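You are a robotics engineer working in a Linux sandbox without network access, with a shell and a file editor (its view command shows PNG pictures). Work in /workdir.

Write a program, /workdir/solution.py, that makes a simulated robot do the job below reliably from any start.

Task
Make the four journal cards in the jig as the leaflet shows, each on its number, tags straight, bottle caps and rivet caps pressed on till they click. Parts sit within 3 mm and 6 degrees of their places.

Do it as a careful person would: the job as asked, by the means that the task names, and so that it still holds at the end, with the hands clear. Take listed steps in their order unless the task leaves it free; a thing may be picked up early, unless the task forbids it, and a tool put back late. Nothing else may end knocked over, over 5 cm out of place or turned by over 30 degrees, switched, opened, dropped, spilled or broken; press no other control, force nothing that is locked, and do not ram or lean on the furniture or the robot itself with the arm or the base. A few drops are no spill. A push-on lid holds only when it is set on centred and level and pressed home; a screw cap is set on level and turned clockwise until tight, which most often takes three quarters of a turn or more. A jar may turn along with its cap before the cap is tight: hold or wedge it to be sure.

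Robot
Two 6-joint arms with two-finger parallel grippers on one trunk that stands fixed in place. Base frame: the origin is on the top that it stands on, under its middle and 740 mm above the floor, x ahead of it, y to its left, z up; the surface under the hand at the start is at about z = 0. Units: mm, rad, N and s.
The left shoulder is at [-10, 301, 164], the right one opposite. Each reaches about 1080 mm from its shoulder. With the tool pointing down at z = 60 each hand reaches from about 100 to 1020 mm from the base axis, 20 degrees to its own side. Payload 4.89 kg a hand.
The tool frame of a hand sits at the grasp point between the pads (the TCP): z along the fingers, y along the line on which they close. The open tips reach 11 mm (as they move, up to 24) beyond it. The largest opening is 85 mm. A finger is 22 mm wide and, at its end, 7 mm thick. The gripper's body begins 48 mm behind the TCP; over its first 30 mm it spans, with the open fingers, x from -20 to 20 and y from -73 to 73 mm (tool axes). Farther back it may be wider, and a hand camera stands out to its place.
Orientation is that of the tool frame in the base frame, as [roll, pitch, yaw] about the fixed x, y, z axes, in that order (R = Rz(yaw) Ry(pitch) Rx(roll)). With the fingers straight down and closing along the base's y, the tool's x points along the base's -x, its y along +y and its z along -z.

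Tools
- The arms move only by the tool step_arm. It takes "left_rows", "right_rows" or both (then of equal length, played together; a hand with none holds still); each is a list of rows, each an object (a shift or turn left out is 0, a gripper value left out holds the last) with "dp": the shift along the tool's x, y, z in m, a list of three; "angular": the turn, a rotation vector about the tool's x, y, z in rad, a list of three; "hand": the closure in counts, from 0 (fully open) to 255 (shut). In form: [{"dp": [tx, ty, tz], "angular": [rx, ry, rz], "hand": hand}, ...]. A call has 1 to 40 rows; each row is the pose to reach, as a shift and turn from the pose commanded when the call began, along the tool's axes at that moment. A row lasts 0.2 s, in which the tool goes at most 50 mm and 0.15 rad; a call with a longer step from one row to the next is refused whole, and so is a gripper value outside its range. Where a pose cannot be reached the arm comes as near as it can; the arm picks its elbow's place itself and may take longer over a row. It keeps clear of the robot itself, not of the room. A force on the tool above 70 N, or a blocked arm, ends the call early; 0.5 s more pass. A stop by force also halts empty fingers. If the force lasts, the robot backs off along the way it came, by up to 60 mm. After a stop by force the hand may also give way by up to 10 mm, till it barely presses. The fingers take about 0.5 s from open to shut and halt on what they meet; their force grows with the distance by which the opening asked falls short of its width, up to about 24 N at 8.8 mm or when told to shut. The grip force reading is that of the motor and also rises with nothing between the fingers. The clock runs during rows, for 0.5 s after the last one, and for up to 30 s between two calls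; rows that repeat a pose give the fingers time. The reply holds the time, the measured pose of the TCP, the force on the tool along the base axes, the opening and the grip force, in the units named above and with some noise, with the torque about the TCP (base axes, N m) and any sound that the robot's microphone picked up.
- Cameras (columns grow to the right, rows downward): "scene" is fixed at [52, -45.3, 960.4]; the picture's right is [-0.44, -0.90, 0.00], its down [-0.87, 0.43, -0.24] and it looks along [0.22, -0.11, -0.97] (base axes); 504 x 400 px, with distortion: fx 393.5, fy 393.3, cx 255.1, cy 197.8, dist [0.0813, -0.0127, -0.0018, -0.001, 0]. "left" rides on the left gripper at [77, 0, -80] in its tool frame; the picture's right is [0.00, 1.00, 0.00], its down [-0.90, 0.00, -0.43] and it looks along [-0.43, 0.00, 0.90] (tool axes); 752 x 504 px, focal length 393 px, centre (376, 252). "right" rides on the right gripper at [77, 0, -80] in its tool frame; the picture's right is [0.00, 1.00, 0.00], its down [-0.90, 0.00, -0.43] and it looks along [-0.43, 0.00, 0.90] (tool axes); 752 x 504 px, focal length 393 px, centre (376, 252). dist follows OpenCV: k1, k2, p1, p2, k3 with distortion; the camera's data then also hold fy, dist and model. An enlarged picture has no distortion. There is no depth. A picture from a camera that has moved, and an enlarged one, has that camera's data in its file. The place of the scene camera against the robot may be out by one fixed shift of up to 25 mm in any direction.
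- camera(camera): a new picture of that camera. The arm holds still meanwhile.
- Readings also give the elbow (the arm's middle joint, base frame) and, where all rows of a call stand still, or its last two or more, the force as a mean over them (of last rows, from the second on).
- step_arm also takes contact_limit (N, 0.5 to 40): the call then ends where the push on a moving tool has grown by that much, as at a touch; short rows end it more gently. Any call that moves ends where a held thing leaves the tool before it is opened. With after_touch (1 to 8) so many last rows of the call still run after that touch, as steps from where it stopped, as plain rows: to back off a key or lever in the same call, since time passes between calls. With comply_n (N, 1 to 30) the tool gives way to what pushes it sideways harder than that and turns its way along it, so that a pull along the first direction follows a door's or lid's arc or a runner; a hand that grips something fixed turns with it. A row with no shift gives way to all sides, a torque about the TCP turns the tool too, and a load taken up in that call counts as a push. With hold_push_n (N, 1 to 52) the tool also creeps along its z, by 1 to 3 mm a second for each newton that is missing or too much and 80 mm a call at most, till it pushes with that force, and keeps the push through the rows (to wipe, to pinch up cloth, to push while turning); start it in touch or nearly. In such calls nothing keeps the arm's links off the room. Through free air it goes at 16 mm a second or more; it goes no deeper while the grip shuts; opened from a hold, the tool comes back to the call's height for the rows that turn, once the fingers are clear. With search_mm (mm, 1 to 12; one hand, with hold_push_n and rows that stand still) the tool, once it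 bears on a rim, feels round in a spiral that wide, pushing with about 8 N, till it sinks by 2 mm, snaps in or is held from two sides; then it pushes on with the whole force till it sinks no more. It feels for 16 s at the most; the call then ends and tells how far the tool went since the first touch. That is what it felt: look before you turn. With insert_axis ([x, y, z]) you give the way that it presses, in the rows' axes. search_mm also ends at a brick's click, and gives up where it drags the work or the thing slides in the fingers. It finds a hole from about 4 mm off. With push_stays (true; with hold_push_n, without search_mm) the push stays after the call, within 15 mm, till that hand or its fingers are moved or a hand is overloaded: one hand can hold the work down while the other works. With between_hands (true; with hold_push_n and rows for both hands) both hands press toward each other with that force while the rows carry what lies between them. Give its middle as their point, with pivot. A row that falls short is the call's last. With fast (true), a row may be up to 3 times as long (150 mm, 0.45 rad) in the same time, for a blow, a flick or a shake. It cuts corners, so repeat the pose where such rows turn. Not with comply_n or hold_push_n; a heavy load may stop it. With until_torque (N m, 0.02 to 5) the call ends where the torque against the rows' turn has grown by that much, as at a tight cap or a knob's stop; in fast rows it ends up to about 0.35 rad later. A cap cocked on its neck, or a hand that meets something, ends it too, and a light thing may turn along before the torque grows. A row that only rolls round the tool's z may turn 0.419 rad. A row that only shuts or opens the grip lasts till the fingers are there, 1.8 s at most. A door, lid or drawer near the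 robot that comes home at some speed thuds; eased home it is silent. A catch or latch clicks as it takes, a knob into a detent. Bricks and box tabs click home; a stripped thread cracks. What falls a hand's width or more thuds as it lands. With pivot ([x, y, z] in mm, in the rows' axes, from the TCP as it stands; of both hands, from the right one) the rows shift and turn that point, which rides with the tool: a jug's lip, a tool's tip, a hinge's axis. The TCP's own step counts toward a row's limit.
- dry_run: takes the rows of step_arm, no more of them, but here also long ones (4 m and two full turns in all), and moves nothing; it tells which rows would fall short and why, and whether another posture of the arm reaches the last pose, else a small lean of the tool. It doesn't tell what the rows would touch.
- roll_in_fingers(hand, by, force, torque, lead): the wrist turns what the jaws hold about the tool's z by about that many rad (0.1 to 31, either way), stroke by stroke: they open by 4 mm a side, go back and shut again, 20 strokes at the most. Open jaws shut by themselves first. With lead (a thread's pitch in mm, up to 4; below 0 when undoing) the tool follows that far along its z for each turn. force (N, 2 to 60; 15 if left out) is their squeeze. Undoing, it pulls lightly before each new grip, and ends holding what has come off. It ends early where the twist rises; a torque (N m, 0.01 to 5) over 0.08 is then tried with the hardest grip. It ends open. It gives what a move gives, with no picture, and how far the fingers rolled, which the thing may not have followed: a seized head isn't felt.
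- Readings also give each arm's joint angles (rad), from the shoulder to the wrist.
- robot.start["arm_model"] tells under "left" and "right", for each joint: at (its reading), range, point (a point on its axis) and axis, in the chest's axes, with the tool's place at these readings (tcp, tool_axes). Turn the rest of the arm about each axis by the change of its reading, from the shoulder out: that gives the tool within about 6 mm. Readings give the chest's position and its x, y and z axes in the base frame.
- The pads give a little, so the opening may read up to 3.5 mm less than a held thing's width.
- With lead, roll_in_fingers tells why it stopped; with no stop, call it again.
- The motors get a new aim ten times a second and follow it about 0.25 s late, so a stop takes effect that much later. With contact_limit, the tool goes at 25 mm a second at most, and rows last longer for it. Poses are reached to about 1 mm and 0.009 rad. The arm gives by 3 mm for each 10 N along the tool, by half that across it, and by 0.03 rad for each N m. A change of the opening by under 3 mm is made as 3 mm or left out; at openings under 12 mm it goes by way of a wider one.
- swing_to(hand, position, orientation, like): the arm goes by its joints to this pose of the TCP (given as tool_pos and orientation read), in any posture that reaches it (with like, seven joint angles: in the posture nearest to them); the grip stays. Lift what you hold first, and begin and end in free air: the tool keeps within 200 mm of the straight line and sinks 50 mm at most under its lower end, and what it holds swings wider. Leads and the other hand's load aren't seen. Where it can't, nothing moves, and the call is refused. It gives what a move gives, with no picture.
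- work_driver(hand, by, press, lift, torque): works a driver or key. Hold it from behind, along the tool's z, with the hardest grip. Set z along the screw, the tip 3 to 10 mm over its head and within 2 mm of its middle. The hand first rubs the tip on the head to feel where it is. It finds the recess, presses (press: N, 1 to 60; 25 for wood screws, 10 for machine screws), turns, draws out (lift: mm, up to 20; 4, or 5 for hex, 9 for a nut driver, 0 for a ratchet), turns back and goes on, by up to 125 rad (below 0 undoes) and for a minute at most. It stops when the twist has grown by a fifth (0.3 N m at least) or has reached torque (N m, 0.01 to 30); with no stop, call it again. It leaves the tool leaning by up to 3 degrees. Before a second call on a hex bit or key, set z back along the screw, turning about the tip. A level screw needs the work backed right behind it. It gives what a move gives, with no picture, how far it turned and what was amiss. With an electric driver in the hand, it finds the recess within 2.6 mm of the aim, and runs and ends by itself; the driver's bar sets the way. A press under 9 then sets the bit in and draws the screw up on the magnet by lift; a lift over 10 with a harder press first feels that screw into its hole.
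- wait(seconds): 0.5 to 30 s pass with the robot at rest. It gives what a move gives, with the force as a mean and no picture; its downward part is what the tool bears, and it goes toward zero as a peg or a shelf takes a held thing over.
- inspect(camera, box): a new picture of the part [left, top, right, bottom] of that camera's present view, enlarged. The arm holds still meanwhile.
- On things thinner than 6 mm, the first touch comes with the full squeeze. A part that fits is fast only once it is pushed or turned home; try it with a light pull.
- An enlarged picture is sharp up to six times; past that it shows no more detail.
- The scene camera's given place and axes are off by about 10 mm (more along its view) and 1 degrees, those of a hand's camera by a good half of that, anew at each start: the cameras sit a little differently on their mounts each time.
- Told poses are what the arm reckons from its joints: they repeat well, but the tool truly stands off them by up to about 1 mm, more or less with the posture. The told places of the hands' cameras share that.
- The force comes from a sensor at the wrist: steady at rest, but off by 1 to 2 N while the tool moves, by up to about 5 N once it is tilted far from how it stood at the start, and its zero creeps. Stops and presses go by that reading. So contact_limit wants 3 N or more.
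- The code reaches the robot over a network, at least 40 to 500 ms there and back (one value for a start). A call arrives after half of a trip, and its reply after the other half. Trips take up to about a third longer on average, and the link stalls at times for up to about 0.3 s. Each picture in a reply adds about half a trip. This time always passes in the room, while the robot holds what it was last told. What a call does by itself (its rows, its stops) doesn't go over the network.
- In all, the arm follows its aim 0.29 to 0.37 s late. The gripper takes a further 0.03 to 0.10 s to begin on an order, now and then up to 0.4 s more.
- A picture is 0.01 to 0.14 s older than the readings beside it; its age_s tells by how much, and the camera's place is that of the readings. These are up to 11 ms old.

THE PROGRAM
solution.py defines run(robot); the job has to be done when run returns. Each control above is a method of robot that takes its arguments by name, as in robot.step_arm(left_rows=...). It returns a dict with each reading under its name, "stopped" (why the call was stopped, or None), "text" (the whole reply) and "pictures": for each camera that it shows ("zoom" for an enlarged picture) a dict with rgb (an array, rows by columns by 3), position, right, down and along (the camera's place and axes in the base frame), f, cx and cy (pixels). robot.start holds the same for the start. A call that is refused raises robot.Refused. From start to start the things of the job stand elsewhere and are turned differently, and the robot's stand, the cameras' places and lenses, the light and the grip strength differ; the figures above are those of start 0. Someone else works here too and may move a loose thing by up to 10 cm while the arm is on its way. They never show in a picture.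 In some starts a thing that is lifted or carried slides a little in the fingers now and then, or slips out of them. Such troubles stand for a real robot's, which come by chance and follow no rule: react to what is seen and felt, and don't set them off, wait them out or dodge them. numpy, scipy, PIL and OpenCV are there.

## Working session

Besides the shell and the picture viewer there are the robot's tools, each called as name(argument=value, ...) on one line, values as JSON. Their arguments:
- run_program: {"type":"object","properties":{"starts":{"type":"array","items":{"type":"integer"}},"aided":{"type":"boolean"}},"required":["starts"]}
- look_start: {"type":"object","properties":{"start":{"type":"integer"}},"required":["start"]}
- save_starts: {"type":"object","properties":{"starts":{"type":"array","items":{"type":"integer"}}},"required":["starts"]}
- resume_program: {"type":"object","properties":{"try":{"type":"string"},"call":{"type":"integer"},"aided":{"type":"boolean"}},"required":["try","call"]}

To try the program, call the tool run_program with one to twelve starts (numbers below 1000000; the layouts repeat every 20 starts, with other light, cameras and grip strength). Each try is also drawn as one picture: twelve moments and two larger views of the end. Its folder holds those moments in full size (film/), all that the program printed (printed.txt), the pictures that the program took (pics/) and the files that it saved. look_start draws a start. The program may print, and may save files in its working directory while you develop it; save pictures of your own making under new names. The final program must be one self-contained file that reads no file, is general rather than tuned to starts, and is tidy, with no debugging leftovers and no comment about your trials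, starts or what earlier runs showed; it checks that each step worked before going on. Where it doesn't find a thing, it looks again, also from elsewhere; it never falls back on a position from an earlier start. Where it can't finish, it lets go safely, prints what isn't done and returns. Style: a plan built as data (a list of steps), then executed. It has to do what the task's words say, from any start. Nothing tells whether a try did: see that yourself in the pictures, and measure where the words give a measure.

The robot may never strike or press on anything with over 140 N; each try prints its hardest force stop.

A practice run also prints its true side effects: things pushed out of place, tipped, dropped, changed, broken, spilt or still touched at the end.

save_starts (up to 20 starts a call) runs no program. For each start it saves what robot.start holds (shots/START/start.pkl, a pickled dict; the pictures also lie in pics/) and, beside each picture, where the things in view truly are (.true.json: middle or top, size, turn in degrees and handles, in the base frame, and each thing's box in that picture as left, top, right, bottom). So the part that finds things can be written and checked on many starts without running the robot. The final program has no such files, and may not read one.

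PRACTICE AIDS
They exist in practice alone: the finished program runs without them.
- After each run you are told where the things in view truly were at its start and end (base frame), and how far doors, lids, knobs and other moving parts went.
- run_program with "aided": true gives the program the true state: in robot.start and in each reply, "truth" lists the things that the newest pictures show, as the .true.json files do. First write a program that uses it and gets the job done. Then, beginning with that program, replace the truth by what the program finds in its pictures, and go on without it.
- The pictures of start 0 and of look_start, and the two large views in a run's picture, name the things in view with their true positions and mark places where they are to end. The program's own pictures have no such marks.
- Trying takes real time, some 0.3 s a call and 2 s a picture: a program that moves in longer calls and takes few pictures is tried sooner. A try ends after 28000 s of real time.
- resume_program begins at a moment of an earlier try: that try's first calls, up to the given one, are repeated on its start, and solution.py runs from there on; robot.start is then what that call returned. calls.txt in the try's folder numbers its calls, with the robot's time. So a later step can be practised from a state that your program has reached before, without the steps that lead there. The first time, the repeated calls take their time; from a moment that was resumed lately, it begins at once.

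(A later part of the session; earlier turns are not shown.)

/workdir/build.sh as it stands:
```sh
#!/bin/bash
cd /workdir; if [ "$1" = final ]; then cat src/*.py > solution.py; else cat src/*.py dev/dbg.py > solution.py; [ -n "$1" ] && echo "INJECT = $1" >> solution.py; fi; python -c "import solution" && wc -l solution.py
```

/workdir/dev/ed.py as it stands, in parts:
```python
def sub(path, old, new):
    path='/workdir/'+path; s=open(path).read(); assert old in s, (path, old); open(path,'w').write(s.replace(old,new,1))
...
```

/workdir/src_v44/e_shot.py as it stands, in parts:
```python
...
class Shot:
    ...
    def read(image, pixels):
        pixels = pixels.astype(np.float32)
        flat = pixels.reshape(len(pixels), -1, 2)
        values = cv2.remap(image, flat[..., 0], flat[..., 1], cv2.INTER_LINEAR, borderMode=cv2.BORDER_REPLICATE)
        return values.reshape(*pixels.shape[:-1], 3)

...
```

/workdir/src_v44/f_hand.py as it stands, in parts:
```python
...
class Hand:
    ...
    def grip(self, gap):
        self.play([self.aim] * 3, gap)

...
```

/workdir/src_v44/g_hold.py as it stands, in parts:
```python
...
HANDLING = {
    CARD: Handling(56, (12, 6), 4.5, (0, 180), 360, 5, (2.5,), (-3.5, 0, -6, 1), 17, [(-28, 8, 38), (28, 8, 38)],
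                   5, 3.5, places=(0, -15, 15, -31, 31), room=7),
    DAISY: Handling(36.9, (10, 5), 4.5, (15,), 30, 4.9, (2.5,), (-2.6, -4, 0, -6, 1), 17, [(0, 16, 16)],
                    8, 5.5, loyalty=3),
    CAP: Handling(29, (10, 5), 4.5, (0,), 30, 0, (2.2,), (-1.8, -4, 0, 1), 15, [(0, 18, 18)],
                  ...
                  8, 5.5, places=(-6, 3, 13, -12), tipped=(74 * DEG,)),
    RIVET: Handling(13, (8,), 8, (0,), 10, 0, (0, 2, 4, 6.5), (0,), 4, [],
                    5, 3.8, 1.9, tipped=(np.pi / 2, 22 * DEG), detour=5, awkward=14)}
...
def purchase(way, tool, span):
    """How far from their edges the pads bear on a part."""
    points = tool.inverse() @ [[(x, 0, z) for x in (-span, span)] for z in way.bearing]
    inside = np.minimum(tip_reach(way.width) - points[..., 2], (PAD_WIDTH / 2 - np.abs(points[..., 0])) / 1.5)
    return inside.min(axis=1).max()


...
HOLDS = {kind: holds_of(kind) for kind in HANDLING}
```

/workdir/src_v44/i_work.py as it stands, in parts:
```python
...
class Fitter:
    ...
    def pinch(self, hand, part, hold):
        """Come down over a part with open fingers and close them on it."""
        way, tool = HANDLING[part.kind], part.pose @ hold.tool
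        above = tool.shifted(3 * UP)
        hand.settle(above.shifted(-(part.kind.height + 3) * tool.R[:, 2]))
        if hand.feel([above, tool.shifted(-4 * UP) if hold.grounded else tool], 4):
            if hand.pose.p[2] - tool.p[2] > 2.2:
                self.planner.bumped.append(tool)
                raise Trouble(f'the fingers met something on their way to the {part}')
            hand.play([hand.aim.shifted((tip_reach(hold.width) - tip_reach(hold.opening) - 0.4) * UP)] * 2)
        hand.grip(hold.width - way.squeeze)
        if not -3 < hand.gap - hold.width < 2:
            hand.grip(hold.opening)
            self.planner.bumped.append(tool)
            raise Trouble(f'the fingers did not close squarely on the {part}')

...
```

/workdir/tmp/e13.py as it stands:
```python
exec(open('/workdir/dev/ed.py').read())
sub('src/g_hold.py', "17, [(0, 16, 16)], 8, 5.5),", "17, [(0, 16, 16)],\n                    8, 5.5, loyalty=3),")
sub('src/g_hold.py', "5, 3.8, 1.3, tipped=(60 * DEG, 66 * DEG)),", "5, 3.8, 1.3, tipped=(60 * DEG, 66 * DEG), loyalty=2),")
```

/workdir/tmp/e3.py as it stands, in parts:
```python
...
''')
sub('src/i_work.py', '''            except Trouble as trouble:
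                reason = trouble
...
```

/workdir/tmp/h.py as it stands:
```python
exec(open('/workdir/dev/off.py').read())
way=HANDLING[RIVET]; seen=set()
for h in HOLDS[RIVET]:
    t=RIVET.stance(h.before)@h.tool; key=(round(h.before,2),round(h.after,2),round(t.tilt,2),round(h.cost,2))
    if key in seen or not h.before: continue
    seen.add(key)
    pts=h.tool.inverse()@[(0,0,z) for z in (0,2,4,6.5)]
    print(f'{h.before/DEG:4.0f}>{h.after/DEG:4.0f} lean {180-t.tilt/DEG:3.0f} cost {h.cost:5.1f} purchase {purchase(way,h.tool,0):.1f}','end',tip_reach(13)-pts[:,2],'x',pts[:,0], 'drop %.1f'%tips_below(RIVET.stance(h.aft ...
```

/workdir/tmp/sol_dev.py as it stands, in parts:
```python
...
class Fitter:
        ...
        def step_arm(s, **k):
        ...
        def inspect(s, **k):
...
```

resume_program(try="044_start262", call=518, aided=true)

```text
start 262: the program ran to its end; ended at 949 s after 9 calls; force stops 0; side effects: jc rivet nine is still touched; picture: runs/048_start262/film.png
truly, at the start (base frame, mm): number eight card middle [356.0, 151.0, 23.0], turned -91.0 degrees; yellow daisy middle [316.0, -337.0, 19.0], turned -90.0 degrees; wish tag middle [424.0, 139.0, 19.0], turned -91.0 degrees; number five card middle [270.0, 152.0, 23.0], turned -91.0 degrees; white daisy middle [452.0, -337.0, 19.0], turned -90.0 degrees; wish tag middle [423.0, 49.0, 19.0], turned -91.0 degrees; number three card middle [355.0, 39.0, 23.0], turned -91.0 degrees; orange daisy middle [248.0, -337.0, 19.0], turned -90.0 degrees; wish tag middle [474.0, 139.0, 19.0], turned -91.0 degrees; number nine card middle [269.0, 40.0, 23.0], turned -91.0 degrees; pink daisy middle [384.0, -337.0, 19.0], turned -90.0 degrees; wish tag middle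 [473.0, 49.0, 19.0], turned -91.0 degrees; navy bottle cap middle [248.0, -403.0, 19.0], turned -90.0 degrees; brass rivet cap middle [163.0, -344.0, 5.0], turned -44.0 degrees; navy bottle cap middle [316.0, -403.0, 19.0], turned -90.0 degrees; brass rivet cap middle [472.0, -248.0, 5.0], turned 79.0 degrees
truly, at the end (base frame, mm): number eight card middle [381.0, -104.0, 26.0], turned -90.0 degrees; yellow daisy middle [382.0, -84.0, 25.0], turned -89.0 degrees; wish tag middle [275.0, -127.0, 25.0], turned -89.0 degrees; number five card middle [382.0, -214.0, 26.0], turned -90.0 degrees; white daisy middle [381.0, -194.0, 25.0], turned -90.0 degrees; wish tag middle [366.0, -126.0, 25.0], turned -90.0 degrees; number three card middle [290.0, -104.0, 26.0], turned -90.0 degrees; orange daisy middle [289.0, -84.0, 25.0], turned -90.0 degrees; wish tag middle [275.0, -238.0, 25.0], turned -89.0 degrees; number nine card middle [290.0, -215.0, 26.0], turned -90.0 degrees; pink daisy middle [290.0, -194.0, 25.0], turned -91.0 degrees; wish tag middle [366.0, -237.0, 25.0], turned -90.0 degrees; navy bottle cap middle [290.0, -84.0, 30.0], turned -90.0 degrees; brass rivet cap middle [367.0, -225.0, 31.0], turned -135.0 degrees; navy bottle cap middle [382.0, -194.0, 30.0], turned -91.0 degrees; brass rivet cap middle [366.0, -115.0, 31.0], turned -8.0 degrees
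None [ 484.7 -500.4   25.6] 21.7 [-1.9, -1.1, 0.0]
{'name': 'brass rivet cap', 'centre': [367.0, -225.0, 31.0], 'size': [13.0, 13.0, 10.0], 'yaw': -135.0, 'tilt': 0, 'foot_top_z': [26.0, 36.0]}
 top in tool [ 229.17  -47.46 -187.18] mid [ 232.19  -47.48 -183.19]
{'name': 'brass rivet cap', 'centre': [366.0, -115.0, 31.0], 'size': [13.0, 13.0, 10.0], 'yaw': -8.0, 'tilt': 0, 'foot_top_z': [26.0, 36.0]}
 top in tool [ 314.46  -21.8  -251.74] mid [ 317.48  -21.82 -247.75]
None [ 484.6 -500.4   25.7] 16.8 [-2.3, -0.8, 0.0]
{'name': 'brass rivet cap', 'centre': [367.0, -225.0, 31.0], 'size': [13.0, 13.0, 10.0], 'yaw': -135.0, 'tilt': 0, 'foot_top_z': [26.0, 36.0]}
 top in tool [ 229.21  -47.74 -186.99] mid [ 232.23  -47.75 -183.  ]
{'name': 'brass rivet cap', 'centre': [366.0, -115.0, 31.0], 'size': [13.0, 13.0, 10.0], 'yaw': -8.0, 'tilt': 0, 'foot_top_z': [26.0, 36.0]}
 top in tool [ 314.5  -22.2 -251.6] mid [ 317.52  -22.22 -247.62]
None [ 484.7 -500.4   25.7] 13.6 [-2.0, -0.9, -0.1]
{'name': 'brass rivet cap', 'centre': [367.0, -225.0, 31.0], 'size': [13.0, 13.0, 10.0], 'yaw': -135.0, 'tilt': 0, 'foot_top_z': [26.0, 36.0]}
 top in tool [ 229.23  -47.84 -187.  ] mid [ 232.25  -47.85 -183.02]
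{'name': 'brass rivet cap', 'centre': [366.0, -115.0, 31.0], 'size': [13.0, 13.0, 10.0], 'yaw': -8.0, 'tilt': 0, 'foot_top_z': [26.0, 36.0]}
 top in tool [ 314.52  -22.3  -251.61] mid [ 317.54  -22.31 -247.63]
None [ 484.6 -500.4   25.7] 12.2 [-2.2, -0.9, -0.1]
{'name': 'brass rivet cap', 'centre': [367.0, -225.0, 31.0], 'size': [13.0, 13.0, 10.0], 'yaw': -135.0, 'tilt': 0, 'foot_top_z': [26.0, 36.0]}
 top in tool [ 229.21  -47.74 -186.99] mid [ 232.23  -47.75 -183.  ]
{'name': 'brass rivet cap', 'centre': [366.0, -115.0, 31.0], 'size': [13.0, 13.0, 10.0], 'yaw': -8.0, 'tilt': 0, 'foot_top_z': [26.0, 36.0]}
 top in tool [ 314.5  -22.2 -251.6] mid [ 317.52  -22.22 -247.62]
None [ 484.6 -500.4   25.7] 12.2 [-2.0, -0.9, 2.0]
{'name': 'brass rivet cap', 'centre': [367.0, -225.0, 31.0], 'size': [13.0, 13.0, 10.0], 'yaw': -135.0, 'tilt': 0, 'foot_top_z': [26.0, 36.0]}
 top in tool [ 228.84  -47.74 -187.45] mid [ 231.87  -47.75 -183.47]
{'name': 'brass rivet cap', 'centre': [366.0, -115.0, 31.0], 'size': [13.0, 13.0, 10.0], 'yaw': -8.0, 'tilt': 0, 'foot_top_z': [26.0, 36.0]}
 top in tool [ 314.    -22.2  -252.23] mid [ 317.03  -22.21 -248.25]
```

```bash
cd /workdir && cat > tmp/mk.sh <<'EOF'
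#!/bin/bash
cat > /workdir/solution.py <<EOT
import numpy as np
def run(robot):
    side = min(('left', 'right'), key=lambda s: robot.start[s + '_tool_pos'][2])
    print(side, robot.start[side + '_tool_pos'], robot.start[side + '_orientation'], robot.start[side + '_finger_gap'])
    for gaps in $1:
        r = robot.step_arm(**{side + '_rows': [dict(hand=int(round(255 * (1 - gap / 85)))) for gap in gaps]})
        print(gaps, r['time_s'], r['stopped'], r[side + '_finger_gap'], r[side + '_force'], r[side + '_finger_force'])
EOT
EOF
chmod +x tmp/mk.sh; tmp/mk.sh "[(14, 14, 5, 5, 5)]"
```

```text
(no output)
```

resume_program(try="044_start262", call=518)

```text
start 262: the program ran to its end; ended at 944 s after 1 calls; force stops 0; side effects: jc rivet nine is still touched; picture: runs/049_start262/film.png
truly, at the start (base frame, mm): number eight card middle [356.0, 151.0, 23.0], turned -91.0 degrees; yellow daisy middle [316.0, -337.0, 19.0], turned -90.0 degrees; wish tag middle [424.0, 139.0, 19.0], turned -91.0 degrees; number five card middle [270.0, 152.0, 23.0], turned -91.0 degrees; white daisy middle [452.0, -337.0, 19.0], turned -90.0 degrees; wish tag middle [423.0, 49.0, 19.0], turned -91.0 degrees; number three card middle [355.0, 39.0, 23.0], turned -91.0 degrees; orange daisy middle [248.0, -337.0, 19.0], turned -90.0 degrees; wish tag middle [474.0, 139.0, 19.0], turned -91.0 degrees; number nine card middle [269.0, 40.0, 23.0], turned -91.0 degrees; pink daisy middle [384.0, -337.0, 19.0], turned -90.0 degrees; wish tag middle [473.0, 49.0, 19.0], turned -91.0 degrees; navy bottle cap middle [248.0, -403.0, 19.0], turned -90.0 degrees; brass rivet cap middle [163.0, -344.0, 5.0], turned -44.0 degrees; navy bottle cap middle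 [316.0, -403.0, 19.0], turned -90.0 degrees; brass rivet cap middle [472.0, -248.0, 5.0], turned 79.0 degrees
truly, at the end (base frame, mm): number eight card middle [381.0, -104.0, 26.0], turned -90.0 degrees; yellow daisy middle [382.0, -84.0, 25.0], turned -89.0 degrees; wish tag middle [275.0, -127.0, 25.0], turned -89.0 degrees; number five card middle [382.0, -214.0, 26.0], turned -90.0 degrees; white daisy middle [381.0, -194.0, 25.0], turned -90.0 degrees; wish tag middle [366.0, -126.0, 25.0], turned -90.0 degrees; number three card middle [290.0, -104.0, 26.0], turned -90.0 degrees; orange daisy middle [289.0, -84.0, 25.0], turned -90.0 degrees; wish tag middle [275.0, -238.0, 25.0], turned -89.0 degrees; number nine card middle [290.0, -215.0, 26.0], turned -90.0 degrees; pink daisy middle [290.0, -194.0, 25.0], turned -91.0 degrees; wish tag middle [366.0, -237.0, 25.0], turned -90.0 degrees; navy bottle cap middle [290.0, -84.0, 30.0], turned -90.0 degrees; brass rivet cap middle [367.0, -225.0, 31.0], turned -135.0 degrees; navy bottle cap middle [382.0, -194.0, 30.0], turned -91.0 degrees; brass rivet cap middle [366.0, -115.0, 31.0], turned -8.0 degrees
left [484.7, -500.4, 25.6] [3.136, 0.649, 1.812] 21.7
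(14, 14, 5, 5, 5) 943.9 None 12.2 [-1.9, -0.9, 0.1] 34.5
```

resume_program(try="044_start262", call=581)

```text
start 262: the program ran to its end; ended at 1105 s after 1 calls; force stops 1, the hardest at 70 N; side effects: jc rivet nine is still touched; picture: runs/050_start262/film.png
truly, at the start (base frame, mm): number eight card middle [356.0, 151.0, 23.0], turned -91.0 degrees; yellow daisy middle [316.0, -337.0, 19.0], turned -90.0 degrees; wish tag middle [424.0, 139.0, 19.0], turned -91.0 degrees; number five card middle [270.0, 152.0, 23.0], turned -91.0 degrees; white daisy middle [452.0, -337.0, 19.0], turned -90.0 degrees; wish tag middle [423.0, 49.0, 19.0], turned -91.0 degrees; number three card middle [355.0, 39.0, 23.0], turned -91.0 degrees; orange daisy middle [248.0, -337.0, 19.0], turned -90.0 degrees; wish tag middle [474.0, 139.0, 19.0], turned -91.0 degrees; number nine card middle [269.0, 40.0, 23.0], turned -91.0 degrees; pink daisy middle [384.0, -337.0, 19.0], turned -90.0 degrees; wish tag middle [473.0, 49.0, 19.0], turned -91.0 degrees; navy bottle cap middle [248.0, -403.0, 19.0], turned -90.0 degrees; brass rivet cap middle [163.0, -344.0, 5.0], turned -44.0 degrees; navy bottle cap middle [316.0, -403.0, 19.0], turned -90.0 degrees; brass rivet cap middle [472.0, -248.0, 5.0], turned 79.0 degrees
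truly, at the end (base frame, mm): number eight card middle [381.0, -104.0, 26.0], turned -90.0 degrees; yellow daisy middle [382.0, -84.0, 25.0], turned -89.0 degrees; wish tag middle [275.0, -128.0, 25.0], turned -89.0 degrees; number five card middle [382.0, -214.0, 26.0], turned -90.0 degrees; white daisy middle [381.0, -194.0, 25.0], turned -90.0 degrees; wish tag middle [366.0, -126.0, 25.0], turned -90.0 degrees; number three card middle [289.0, -104.0, 26.0], turned -90.0 degrees; orange daisy middle [289.0, -84.0, 25.0], turned -90.0 degrees; wish tag middle [275.0, -238.0, 25.0], turned -89.0 degrees; number nine card middle [290.0, -215.0, 26.0], turned -90.0 degrees; pink daisy middle [290.0, -194.0, 25.0], turned -91.0 degrees; wish tag middle [366.0, -237.0, 25.0], turned -90.0 degrees; navy bottle cap middle [289.0, -84.0, 30.0], turned -90.0 degrees; brass rivet cap middle [367.0, -225.0, 31.0], turned -135.0 degrees; navy bottle cap middle [382.0, -194.0, 30.0], turned -91.0 degrees; brass rivet cap middle [366.0, -115.0, 31.0], turned -8.0 degrees
left [490.4, -508.2, 25.6] [3.14, 0.644, 1.641] 20.6
(14, 14, 5, 5, 5) 1104.5 None 5.2 [-3.2, -0.1, 4.4] 0.4
```

resume_program(try="044_start262", call=496)

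```text
start 262: the program ran to its end; ended at 893 s after 1 calls; force stops 0; side effects: none; picture: runs/051_start262/film.png
truly, at the start (base frame, mm): number eight card middle [356.0, 151.0, 23.0], turned -91.0 degrees; yellow daisy middle [316.0, -337.0, 19.0], turned -90.0 degrees; wish tag middle [424.0, 139.0, 19.0], turned -91.0 degrees; number five card middle [270.0, 152.0, 23.0], turned -91.0 degrees; white daisy middle [452.0, -337.0, 19.0], turned -90.0 degrees; wish tag middle [423.0, 49.0, 19.0], turned -91.0 degrees; number three card middle [355.0, 39.0, 23.0], turned -91.0 degrees; orange daisy middle [248.0, -337.0, 19.0], turned -90.0 degrees; wish tag middle [474.0, 139.0, 19.0], turned -91.0 degrees; number nine card middle [269.0, 40.0, 23.0], turned -91.0 degrees; pink daisy middle [384.0, -337.0, 19.0], turned -90.0 degrees; wish tag middle [473.0, 49.0, 19.0], turned -91.0 degrees; navy bottle cap middle [248.0, -403.0, 19.0], turned -90.0 degrees; brass rivet cap middle [163.0, -344.0, 5.0], turned -44.0 degrees; navy bottle cap middle [316.0, -403.0, 19.0], turned -90.0 degrees; brass rivet cap middle [472.0, -248.0, 5.0], turned 79.0 degrees
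truly, at the end (base frame, mm): number eight card middle [381.0, -104.0, 26.0], turned -90.0 degrees; yellow daisy middle [382.0, -84.0, 25.0], turned -89.0 degrees; wish tag middle [275.0, -127.0, 25.0], turned -89.0 degrees; number five card middle [382.0, -214.0, 26.0], turned -90.0 degrees; white daisy middle [381.0, -194.0, 25.0], turned -90.0 degrees; wish tag middle [366.0, -126.0, 25.0], turned -90.0 degrees; number three card middle [290.0, -104.0, 26.0], turned -90.0 degrees; orange daisy middle [289.0, -84.0, 25.0], turned -90.0 degrees; wish tag middle [275.0, -238.0, 25.0], turned -89.0 degrees; number nine card middle [290.0, -215.0, 26.0], turned -90.0 degrees; pink daisy middle [290.0, -194.0, 25.0], turned -91.0 degrees; wish tag middle [366.0, -237.0, 25.0], turned -90.0 degrees; navy bottle cap middle [290.0, -84.0, 30.0], turned -90.0 degrees; brass rivet cap middle [367.0, -225.0, 31.0], turned -135.0 degrees; navy bottle cap middle [382.0, -194.0, 30.0], turned -91.0 degrees; brass rivet cap middle [366.0, -115.0, 31.0], turned -8.0 degrees
left [426.4, -489.9, 26.1] [3.138, 0.523, 1.91] 21.3
(14, 14, 5, 5, 5) 892.7 None 4.9 [-2.2, -0.9, -0.2] 0.1
```

```bash
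cd /workdir && cat > solution.py <<'EOF'
import numpy as np
def run(robot):
    for t in robot.start.get('truth', []):
        if 'rivet' in t['name']: print(t)
    for box in ([0, 0, 752, 504], [276, 200, 476, 334], [276, 300, 476, 434]):
        z = robot.inspect(camera='left', box=box)
        print([(t['centre'], t['tilt']) for t in z['truth'] if 'rivet' in t['name']])
EOF
```

```text
(no output)
```

resume_program(try="044_start262", call=581, aided=true)

```text
start 262: the program ran to its end; ended at 1102 s after 3 calls; force stops 0; side effects: none; picture: runs/052_start262/film.png
truly, at the start (base frame, mm): number eight card middle [356.0, 151.0, 23.0], turned -91.0 degrees; yellow daisy middle [316.0, -337.0, 19.0], turned -90.0 degrees; wish tag middle [424.0, 139.0, 19.0], turned -91.0 degrees; number five card middle [270.0, 152.0, 23.0], turned -91.0 degrees; white daisy middle [452.0, -337.0, 19.0], turned -90.0 degrees; wish tag middle [423.0, 49.0, 19.0], turned -91.0 degrees; number three card middle [355.0, 39.0, 23.0], turned -91.0 degrees; orange daisy middle [248.0, -337.0, 19.0], turned -90.0 degrees; wish tag middle [474.0, 139.0, 19.0], turned -91.0 degrees; number nine card middle [269.0, 40.0, 23.0], turned -91.0 degrees; pink daisy middle [384.0, -337.0, 19.0], turned -90.0 degrees; wish tag middle [473.0, 49.0, 19.0], turned -91.0 degrees; navy bottle cap middle [248.0, -403.0, 19.0], turned -90.0 degrees; brass rivet cap middle [163.0, -344.0, 5.0], turned -44.0 degrees; navy bottle cap middle [316.0, -403.0, 19.0], turned -90.0 degrees; brass rivet cap middle [472.0, -248.0, 5.0], turned 79.0 degrees
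truly, at the end (base frame, mm): number eight card middle [381.0, -104.0, 26.0], turned -90.0 degrees; yellow daisy middle [382.0, -84.0, 25.0], turned -89.0 degrees; wish tag middle [275.0, -128.0, 25.0], turned -89.0 degrees; number five card middle [382.0, -214.0, 26.0], turned -90.0 degrees; white daisy middle [381.0, -194.0, 25.0], turned -90.0 degrees; wish tag middle [366.0, -126.0, 25.0], turned -90.0 degrees; number three card middle [289.0, -104.0, 26.0], turned -90.0 degrees; orange daisy middle [289.0, -84.0, 25.0], turned -90.0 degrees; wish tag middle [275.0, -238.0, 25.0], turned -89.0 degrees; number nine card middle [290.0, -215.0, 26.0], turned -90.0 degrees; pink daisy middle [290.0, -194.0, 25.0], turned -91.0 degrees; wish tag middle [366.0, -237.0, 25.0], turned -90.0 degrees; navy bottle cap middle [289.0, -84.0, 30.0], turned -90.0 degrees; brass rivet cap middle [367.0, -225.0, 31.0], turned -135.0 degrees; navy bottle cap middle [382.0, -194.0, 30.0], turned -91.0 degrees; brass rivet cap middle [366.0, -115.0, 31.0], turned -8.0 degrees
{'name': 'brass rivet cap', 'centre': [367.0, -225.0, 31.0], 'size': [13.0, 13.0, 10.0], 'yaw': -135.0, 'tilt': 0, 'foot_top_z': [26.0, 36.0]}
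{'name': 'brass rivet cap', 'centre': [366.0, -115.0, 31.0], 'size': [13.0, 13.0, 10.0], 'yaw': -8.0, 'tilt': 0, 'foot_top_z': [26.0, 36.0]}
[([367.0, -225.0, 31.0], 0), ([366.0, -115.0, 31.0], 0)]
[([367.0, -225.0, 31.0], 0), ([366.0, -115.0, 31.0], 0)]
[([367.0, -225.0, 31.0], 0), ([366.0, -115.0, 31.0], 0)]
```

```bash
cd /workdir && cat > tmp/mk.sh <<'EOF'
#!/bin/bash
cat > /workdir/solution.py <<EOT
import numpy as np
from scipy.spatial.transform import Rotation
def run(robot):
    side = min(('left', 'right'), key=lambda s: robot.start[s + '_tool_pos'][2])
    R = Rotation.from_euler('xyz', robot.start[side + '_orientation']).as_matrix()
    ahead = R[:, 2] * [1, 1, 0]; ahead /= np.linalg.norm(ahead)
    print(side, robot.start[side + '_tool_pos'], robot.start[side + '_orientation'], robot.start[side + '_finger_gap'], robot.start[side + '_force'])
    def go(rows):
        r = robot.step_arm(**{side + '_rows': rows})
        print(r['time_s'], r['stopped'], r[side + '_tool_pos'], r[side + '_finger_gap'], r[side + '_force'], r[side + '_finger_force']); return r
    for shift, gaps in $1:
        if shift: go([dict(dp=(R.T @ ahead * shift / 1000).tolist())] * 3)
        if gaps: go([dict(hand=int(round(255 * (1 - gap / 85)))) for gap in gaps])
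EOT
EOF
tmp/mk.sh "[(0, (17, 17)), (0, (14, 14)), (0, (11, 11)), (0, (5, 5, 5)), (0, (21, 21, 21))]"
```

```text
(no output)
```

resume_program(try="044_start262", call=581)

```text
start 262: the program ran to its end; ended at 1109 s after 5 calls; force stops 0; side effects: none; picture: runs/053_start262/film.png
truly, at the start (base frame, mm): number eight card middle [356.0, 151.0, 23.0], turned -91.0 degrees; yellow daisy middle [316.0, -337.0, 19.0], turned -90.0 degrees; wish tag middle [424.0, 139.0, 19.0], turned -91.0 degrees; number five card middle [270.0, 152.0, 23.0], turned -91.0 degrees; white daisy middle [452.0, -337.0, 19.0], turned -90.0 degrees; wish tag middle [423.0, 49.0, 19.0], turned -91.0 degrees; number three card middle [355.0, 39.0, 23.0], turned -91.0 degrees; orange daisy middle [248.0, -337.0, 19.0], turned -90.0 degrees; wish tag middle [474.0, 139.0, 19.0], turned -91.0 degrees; number nine card middle [269.0, 40.0, 23.0], turned -91.0 degrees; pink daisy middle [384.0, -337.0, 19.0], turned -90.0 degrees; wish tag middle [473.0, 49.0, 19.0], turned -91.0 degrees; navy bottle cap middle [248.0, -403.0, 19.0], turned -90.0 degrees; brass rivet cap middle [163.0, -344.0, 5.0], turned -44.0 degrees; navy bottle cap middle [316.0, -403.0, 19.0], turned -90.0 degrees; brass rivet cap middle [472.0, -248.0, 5.0], turned 79.0 degrees
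truly, at the end (base frame, mm): number eight card middle [381.0, -104.0, 26.0], turned -90.0 degrees; yellow daisy middle [382.0, -84.0, 25.0], turned -89.0 degrees; wish tag middle [275.0, -128.0, 25.0], turned -89.0 degrees; number five card middle [382.0, -214.0, 26.0], turned -90.0 degrees; white daisy middle [381.0, -194.0, 25.0], turned -90.0 degrees; wish tag middle [366.0, -126.0, 25.0], turned -90.0 degrees; number three card middle [289.0, -104.0, 26.0], turned -90.0 degrees; orange daisy middle [289.0, -84.0, 25.0], turned -90.0 degrees; wish tag middle [275.0, -238.0, 25.0], turned -89.0 degrees; number nine card middle [290.0, -215.0, 26.0], turned -90.0 degrees; pink daisy middle [290.0, -194.0, 25.0], turned -91.0 degrees; wish tag middle [366.0, -237.0, 25.0], turned -90.0 degrees; navy bottle cap middle [289.0, -84.0, 30.0], turned -90.0 degrees; brass rivet cap middle [367.0, -225.0, 31.0], turned -135.0 degrees; navy bottle cap middle [382.0, -194.0, 30.0], turned -91.0 degrees; brass rivet cap middle [366.0, -115.0, 31.0], turned -8.0 degrees
left [490.4, -508.2, 25.6] [3.14, 0.644, 1.641] 20.6 [-2.8, -1.4, -0.6]
1102.6 None [490.4, -508.2, 25.7] 16.8 [-2.6, -1.5, -0.8] 0.1
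1103.8 None [490.4, -508.2, 25.7] 14.0 [-2.8, -1.6, -0.8] 0.1
1106.0 stopped in row 2 (left hand): the held thing left the tool; the commanded pose is now the measured one [490.5, -507.4, 27.2] 19.2 [-3.2, -1.4, -0.7] 0.4
1106.9 stopped in row 3 (left hand): the held thing left the tool; the commanded pose is now the measured one [490.2, -507.7, 26.6] 3.8 [-2.4, -1.4, -1.7] 0.0
1108.5 None [490.2, -507.6, 26.7] 21.3 [-2.4, -1.1, -1.6] 0.1
```

```bash
cd /workdir && tmp/mk.sh "[(1.0, (5, 5, 5))]"
```

```text
(no output)
```

resume_program(try="044_start262", call=581)

```text
start 262: the program ran to its end; ended at 1104 s after 2 calls; force stops 0; side effects: jc rivet nine is still touched; picture: runs/054_start262/film.png
truly, at the start (base frame, mm): number eight card middle [356.0, 151.0, 23.0], turned -91.0 degrees; yellow daisy middle [316.0, -337.0, 19.0], turned -90.0 degrees; wish tag middle [424.0, 139.0, 19.0], turned -91.0 degrees; number five card middle [270.0, 152.0, 23.0], turned -91.0 degrees; white daisy middle [452.0, -337.0, 19.0], turned -90.0 degrees; wish tag middle [423.0, 49.0, 19.0], turned -91.0 degrees; number three card middle [355.0, 39.0, 23.0], turned -91.0 degrees; orange daisy middle [248.0, -337.0, 19.0], turned -90.0 degrees; wish tag middle [474.0, 139.0, 19.0], turned -91.0 degrees; number nine card middle [269.0, 40.0, 23.0], turned -91.0 degrees; pink daisy middle [384.0, -337.0, 19.0], turned -90.0 degrees; wish tag middle [473.0, 49.0, 19.0], turned -91.0 degrees; navy bottle cap middle [248.0, -403.0, 19.0], turned -90.0 degrees; brass rivet cap middle [163.0, -344.0, 5.0], turned -44.0 degrees; navy bottle cap middle [316.0, -403.0, 19.0], turned -90.0 degrees; brass rivet cap middle [472.0, -248.0, 5.0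], turned 79.0 degrees
truly, at the end (base frame, mm): number eight card middle [381.0, -104.0, 26.0], turned -90.0 degrees; yellow daisy middle [382.0, -84.0, 25.0], turned -89.0 degrees; wish tag middle [275.0, -128.0, 25.0], turned -89.0 degrees; number five card middle [382.0, -214.0, 26.0], turned -90.0 degrees; white daisy middle [381.0, -194.0, 25.0], turned -90.0 degrees; wish tag middle [366.0, -126.0, 25.0], turned -90.0 degrees; number three card middle [289.0, -104.0, 26.0], turned -90.0 degrees; orange daisy middle [289.0, -84.0, 25.0], turned -90.0 degrees; wish tag middle [275.0, -238.0, 25.0], turned -89.0 degrees; number nine card middle [290.0, -215.0, 26.0], turned -90.0 degrees; pink daisy middle [290.0, -194.0, 25.0], turned -91.0 degrees; wish tag middle [366.0, -237.0, 25.0], turned -90.0 degrees; navy bottle cap middle [289.0, -84.0, 30.0], turned -90.0 degrees; brass rivet cap middle [367.0, -225.0, 31.0], turned -135.0 degrees; navy bottle cap middle [382.0, -194.0, 30.0], turned -91.0 degrees; brass rivet cap middle [366.0, -115.0, 31.0], turned -8.0 degrees
left [490.4, -508.2, 25.6] [3.14, 0.644, 1.641] 20.6 [-2.8, -1.4, -0.6]
1102.8 None [490.1, -509.0, 25.7] 20.6 [-3.0, -1.3, -1.1] 0.1
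1104.4 None [490.1, -508.9, 25.8] 12.9 [-2.4, -1.2, 1.5] 33.1
```

```bash
cd /workdir && cat > tmp/e.py <<'EOF'
exec(open('/workdir/dev/ed.py').read())
sub('src/g_hold.py', "10, 0, (0, 2, 4, 6.5), (0,), 4, [],", "10, 0, (1.5, 4, 6.5), (0,), 4, [],")
sub('src/i_work.py', """        hand.grip(hold.width - way.squeeze)
        if not -3""", """        if hold.after != hold.before:       # the pads bear near their ends, so they have to meet the part gently
            hand.grip(hold.width + 1)
        hand.grip(hold.width - way.squeeze)
        if not -3""")
EOF
python tmp/h.py | sort -n > tmp/old.txt; cat > tmp/h0.py <<'EOF'
exec(open('/workdir/dev/off.py').read())
way=HANDLING[RIVET]; seen=set()
for h in HOLDS[RIVET]:
    t=h.tool; key=(round(t.tilt,2),round(h.cost,2))
    if key in seen or h.before: continue
    seen.add(key); print(f'lean {180-t.tilt/DEG:3.0f} x {abs(t.p[0]):.1f} cost {h.cost:5.2f} purchase {purchase(way,h.tool,0):.1f}')
EOF
python tmp/h0.py | sort > tmp/old0.txt; python tmp/e.py; python tmp/h.py | sort -n > tmp/new.txt;  python tmp/h0.py | sort > tmp/new0.txt; diff tmp/old0.txt tmp/new0.txt | head -40; grep -E '180>  90|>  22' tmp/new.txt; grep -l "RELAY 180>90" runs/0[34]*/log.txt
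```

```text
  90>  22 lean   0 cost  18.9 purchase 4.3 end [6.5 6.5 6.5 6.5] x [11.   9.   7.   4.5] drop 0.0
  90>  22 lean   6 cost  17.9 purchase 4.6 end [4.28 4.48 4.69 4.96] x [10.5   8.52  6.53  4.04] drop 0.0
  90>  22 lean  12 cost  16.9 purchase 3.6 end [2.25 2.67 3.08 3.6 ] x [9.68 7.72 5.77 3.32] drop -0.1
  90>  22 lean  18 cost  16.8 purchase 2.8 end [0.79 1.4  2.02 2.79] x [7.62 5.71 3.81 1.43] drop 0.7
  90>  22 lean  24 cost  17.0 purchase 2.9 end [0.22 1.04 1.85 2.87] x [ 4.48  2.65  0.82 -1.46] drop 2.3
  90>  22 lean  30 cost  16.2 purchase 2.6 end [-0.63  0.37  1.37  2.62] x [ 3.1   1.37 -0.37 -2.53] drop 1.9
  90>  22 lean  37 cost  15.4 purchase 3.2 end [-0.7   0.51  1.71  3.21] x [ 0.73 -0.87 -2.47 -4.46] drop 2.3
  90>  22 lean  45 cost  15.6 purchase 3.0 end [-1.61 -0.2   1.22  2.99] x [-0.2  -1.61 -3.03 -4.79] drop 0.5
  90>  22 lean  53 cost  16.4 purchase 3.5 end [-1.38  0.22  1.82  3.82] x [-1.82 -3.03 -4.23 -5.74] drop -0.4
  90>  22 lean  60 cost  17.6 purchase 3.4 end [-1.51  0.22  1.95  4.12] x [-2.62 -3.62 -4.62 -5.87] drop -2.0
 117>  22 lean  24 cost  24.8 purchase 2.2 end [2.26 2.18 2.09 1.97] x [ 5.9   3.91  1.91 -0.59] drop 3.1
 117>  22 lean  30 cost  27.8 purchase 1.6 end [1.25 1.37 1.49 1.64] x [ 4.73  2.73  0.74 -1.76] drop 3.8
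 117>  22 lean  37 cost  28.3 purchase 1.5 end [0.37 0.73 1.09 1.55] x [ 3.37  1.41 -0.56 -3.02] drop 4.2
 117>  22 lean  45 cost  25.8 purchase 1.8 end [-0.22  0.42  1.05  1.84] x [ 1.87 -0.03 -1.93 -4.3 ] drop 4.4
 117>  22 lean  53 cost  23.4 purchase 2.6 end [-0.28  0.61  1.5   2.61] x [ 0.41 -1.38 -3.17 -5.41] drop 4.4
 117>  22 lean  60 cost  21.6 purchase 2.9 end [-0.7   0.4   1.5   2.88] x [-0.27 -1.94 -3.61 -5.69] drop 3.4
 180>  90 lean  18 cost  43.3 purchase 3.6 end [ 5.04  3.14  1.24 -1.14] x [5.84 5.23 4.61 3.84] drop -0.0
 180>  90 lean  24 cost  43.6 purchase 2.9 end [ 4.23  2.41  0.58 -1.7 ] x [4.07 3.26 2.45 1.43] drop 1.5
 180>  90 lean  30 cost  45.3 purchase 2.6 end [ 3.9   2.17  0.43 -1.73] x [ 2.25  1.25  0.25 -1.  ] drop 3.0
 180>  90 lean  37 cost  46.3 purchase 2.1 end [ 3.3   1.7   0.11 -1.89] x [ 1.24  0.03 -1.17 -2.68] drop 3.3
 180>  90 lean  45 cost  45.5 purchase 2.6 end [ 3.69  2.28  0.86 -0.9 ] x [-0.55 -1.96 -3.38 -5.15] drop 4.3
 180>  90 lean  53 cost  45.6 purchase 2.2 end [ 3.13  1.92  0.72 -0.78] x [-0.84 -2.43 -4.03 -6.03] drop 3.1
 180>  90 lean  60 cost  44.5 purchase 3.0 end [3.7  2.7  1.7  0.45] x [-1.59 -3.32 -5.05 -7.22] drop 3.0
runs/033_start5/log.txt
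runs/034_start10/log.txt
runs/034_start19/log.txt
runs/034_start2/log.txt
runs/035_start19/log.txt
runs/035_start8/log.txt
runs/036_start102/log.txt
runs/036_start104/log.txt
runs/036_start119/log.txt
runs/037_start121/log.txt
runs/037_start129/log.txt
runs/039_start158/log.txt
runs/039_start159/log.txt
runs/041_start239/log.txt
runs/042_start242/log.txt
```

```bash
cd /workdir && ./build.sh
```

```text
2202 solution.py
```

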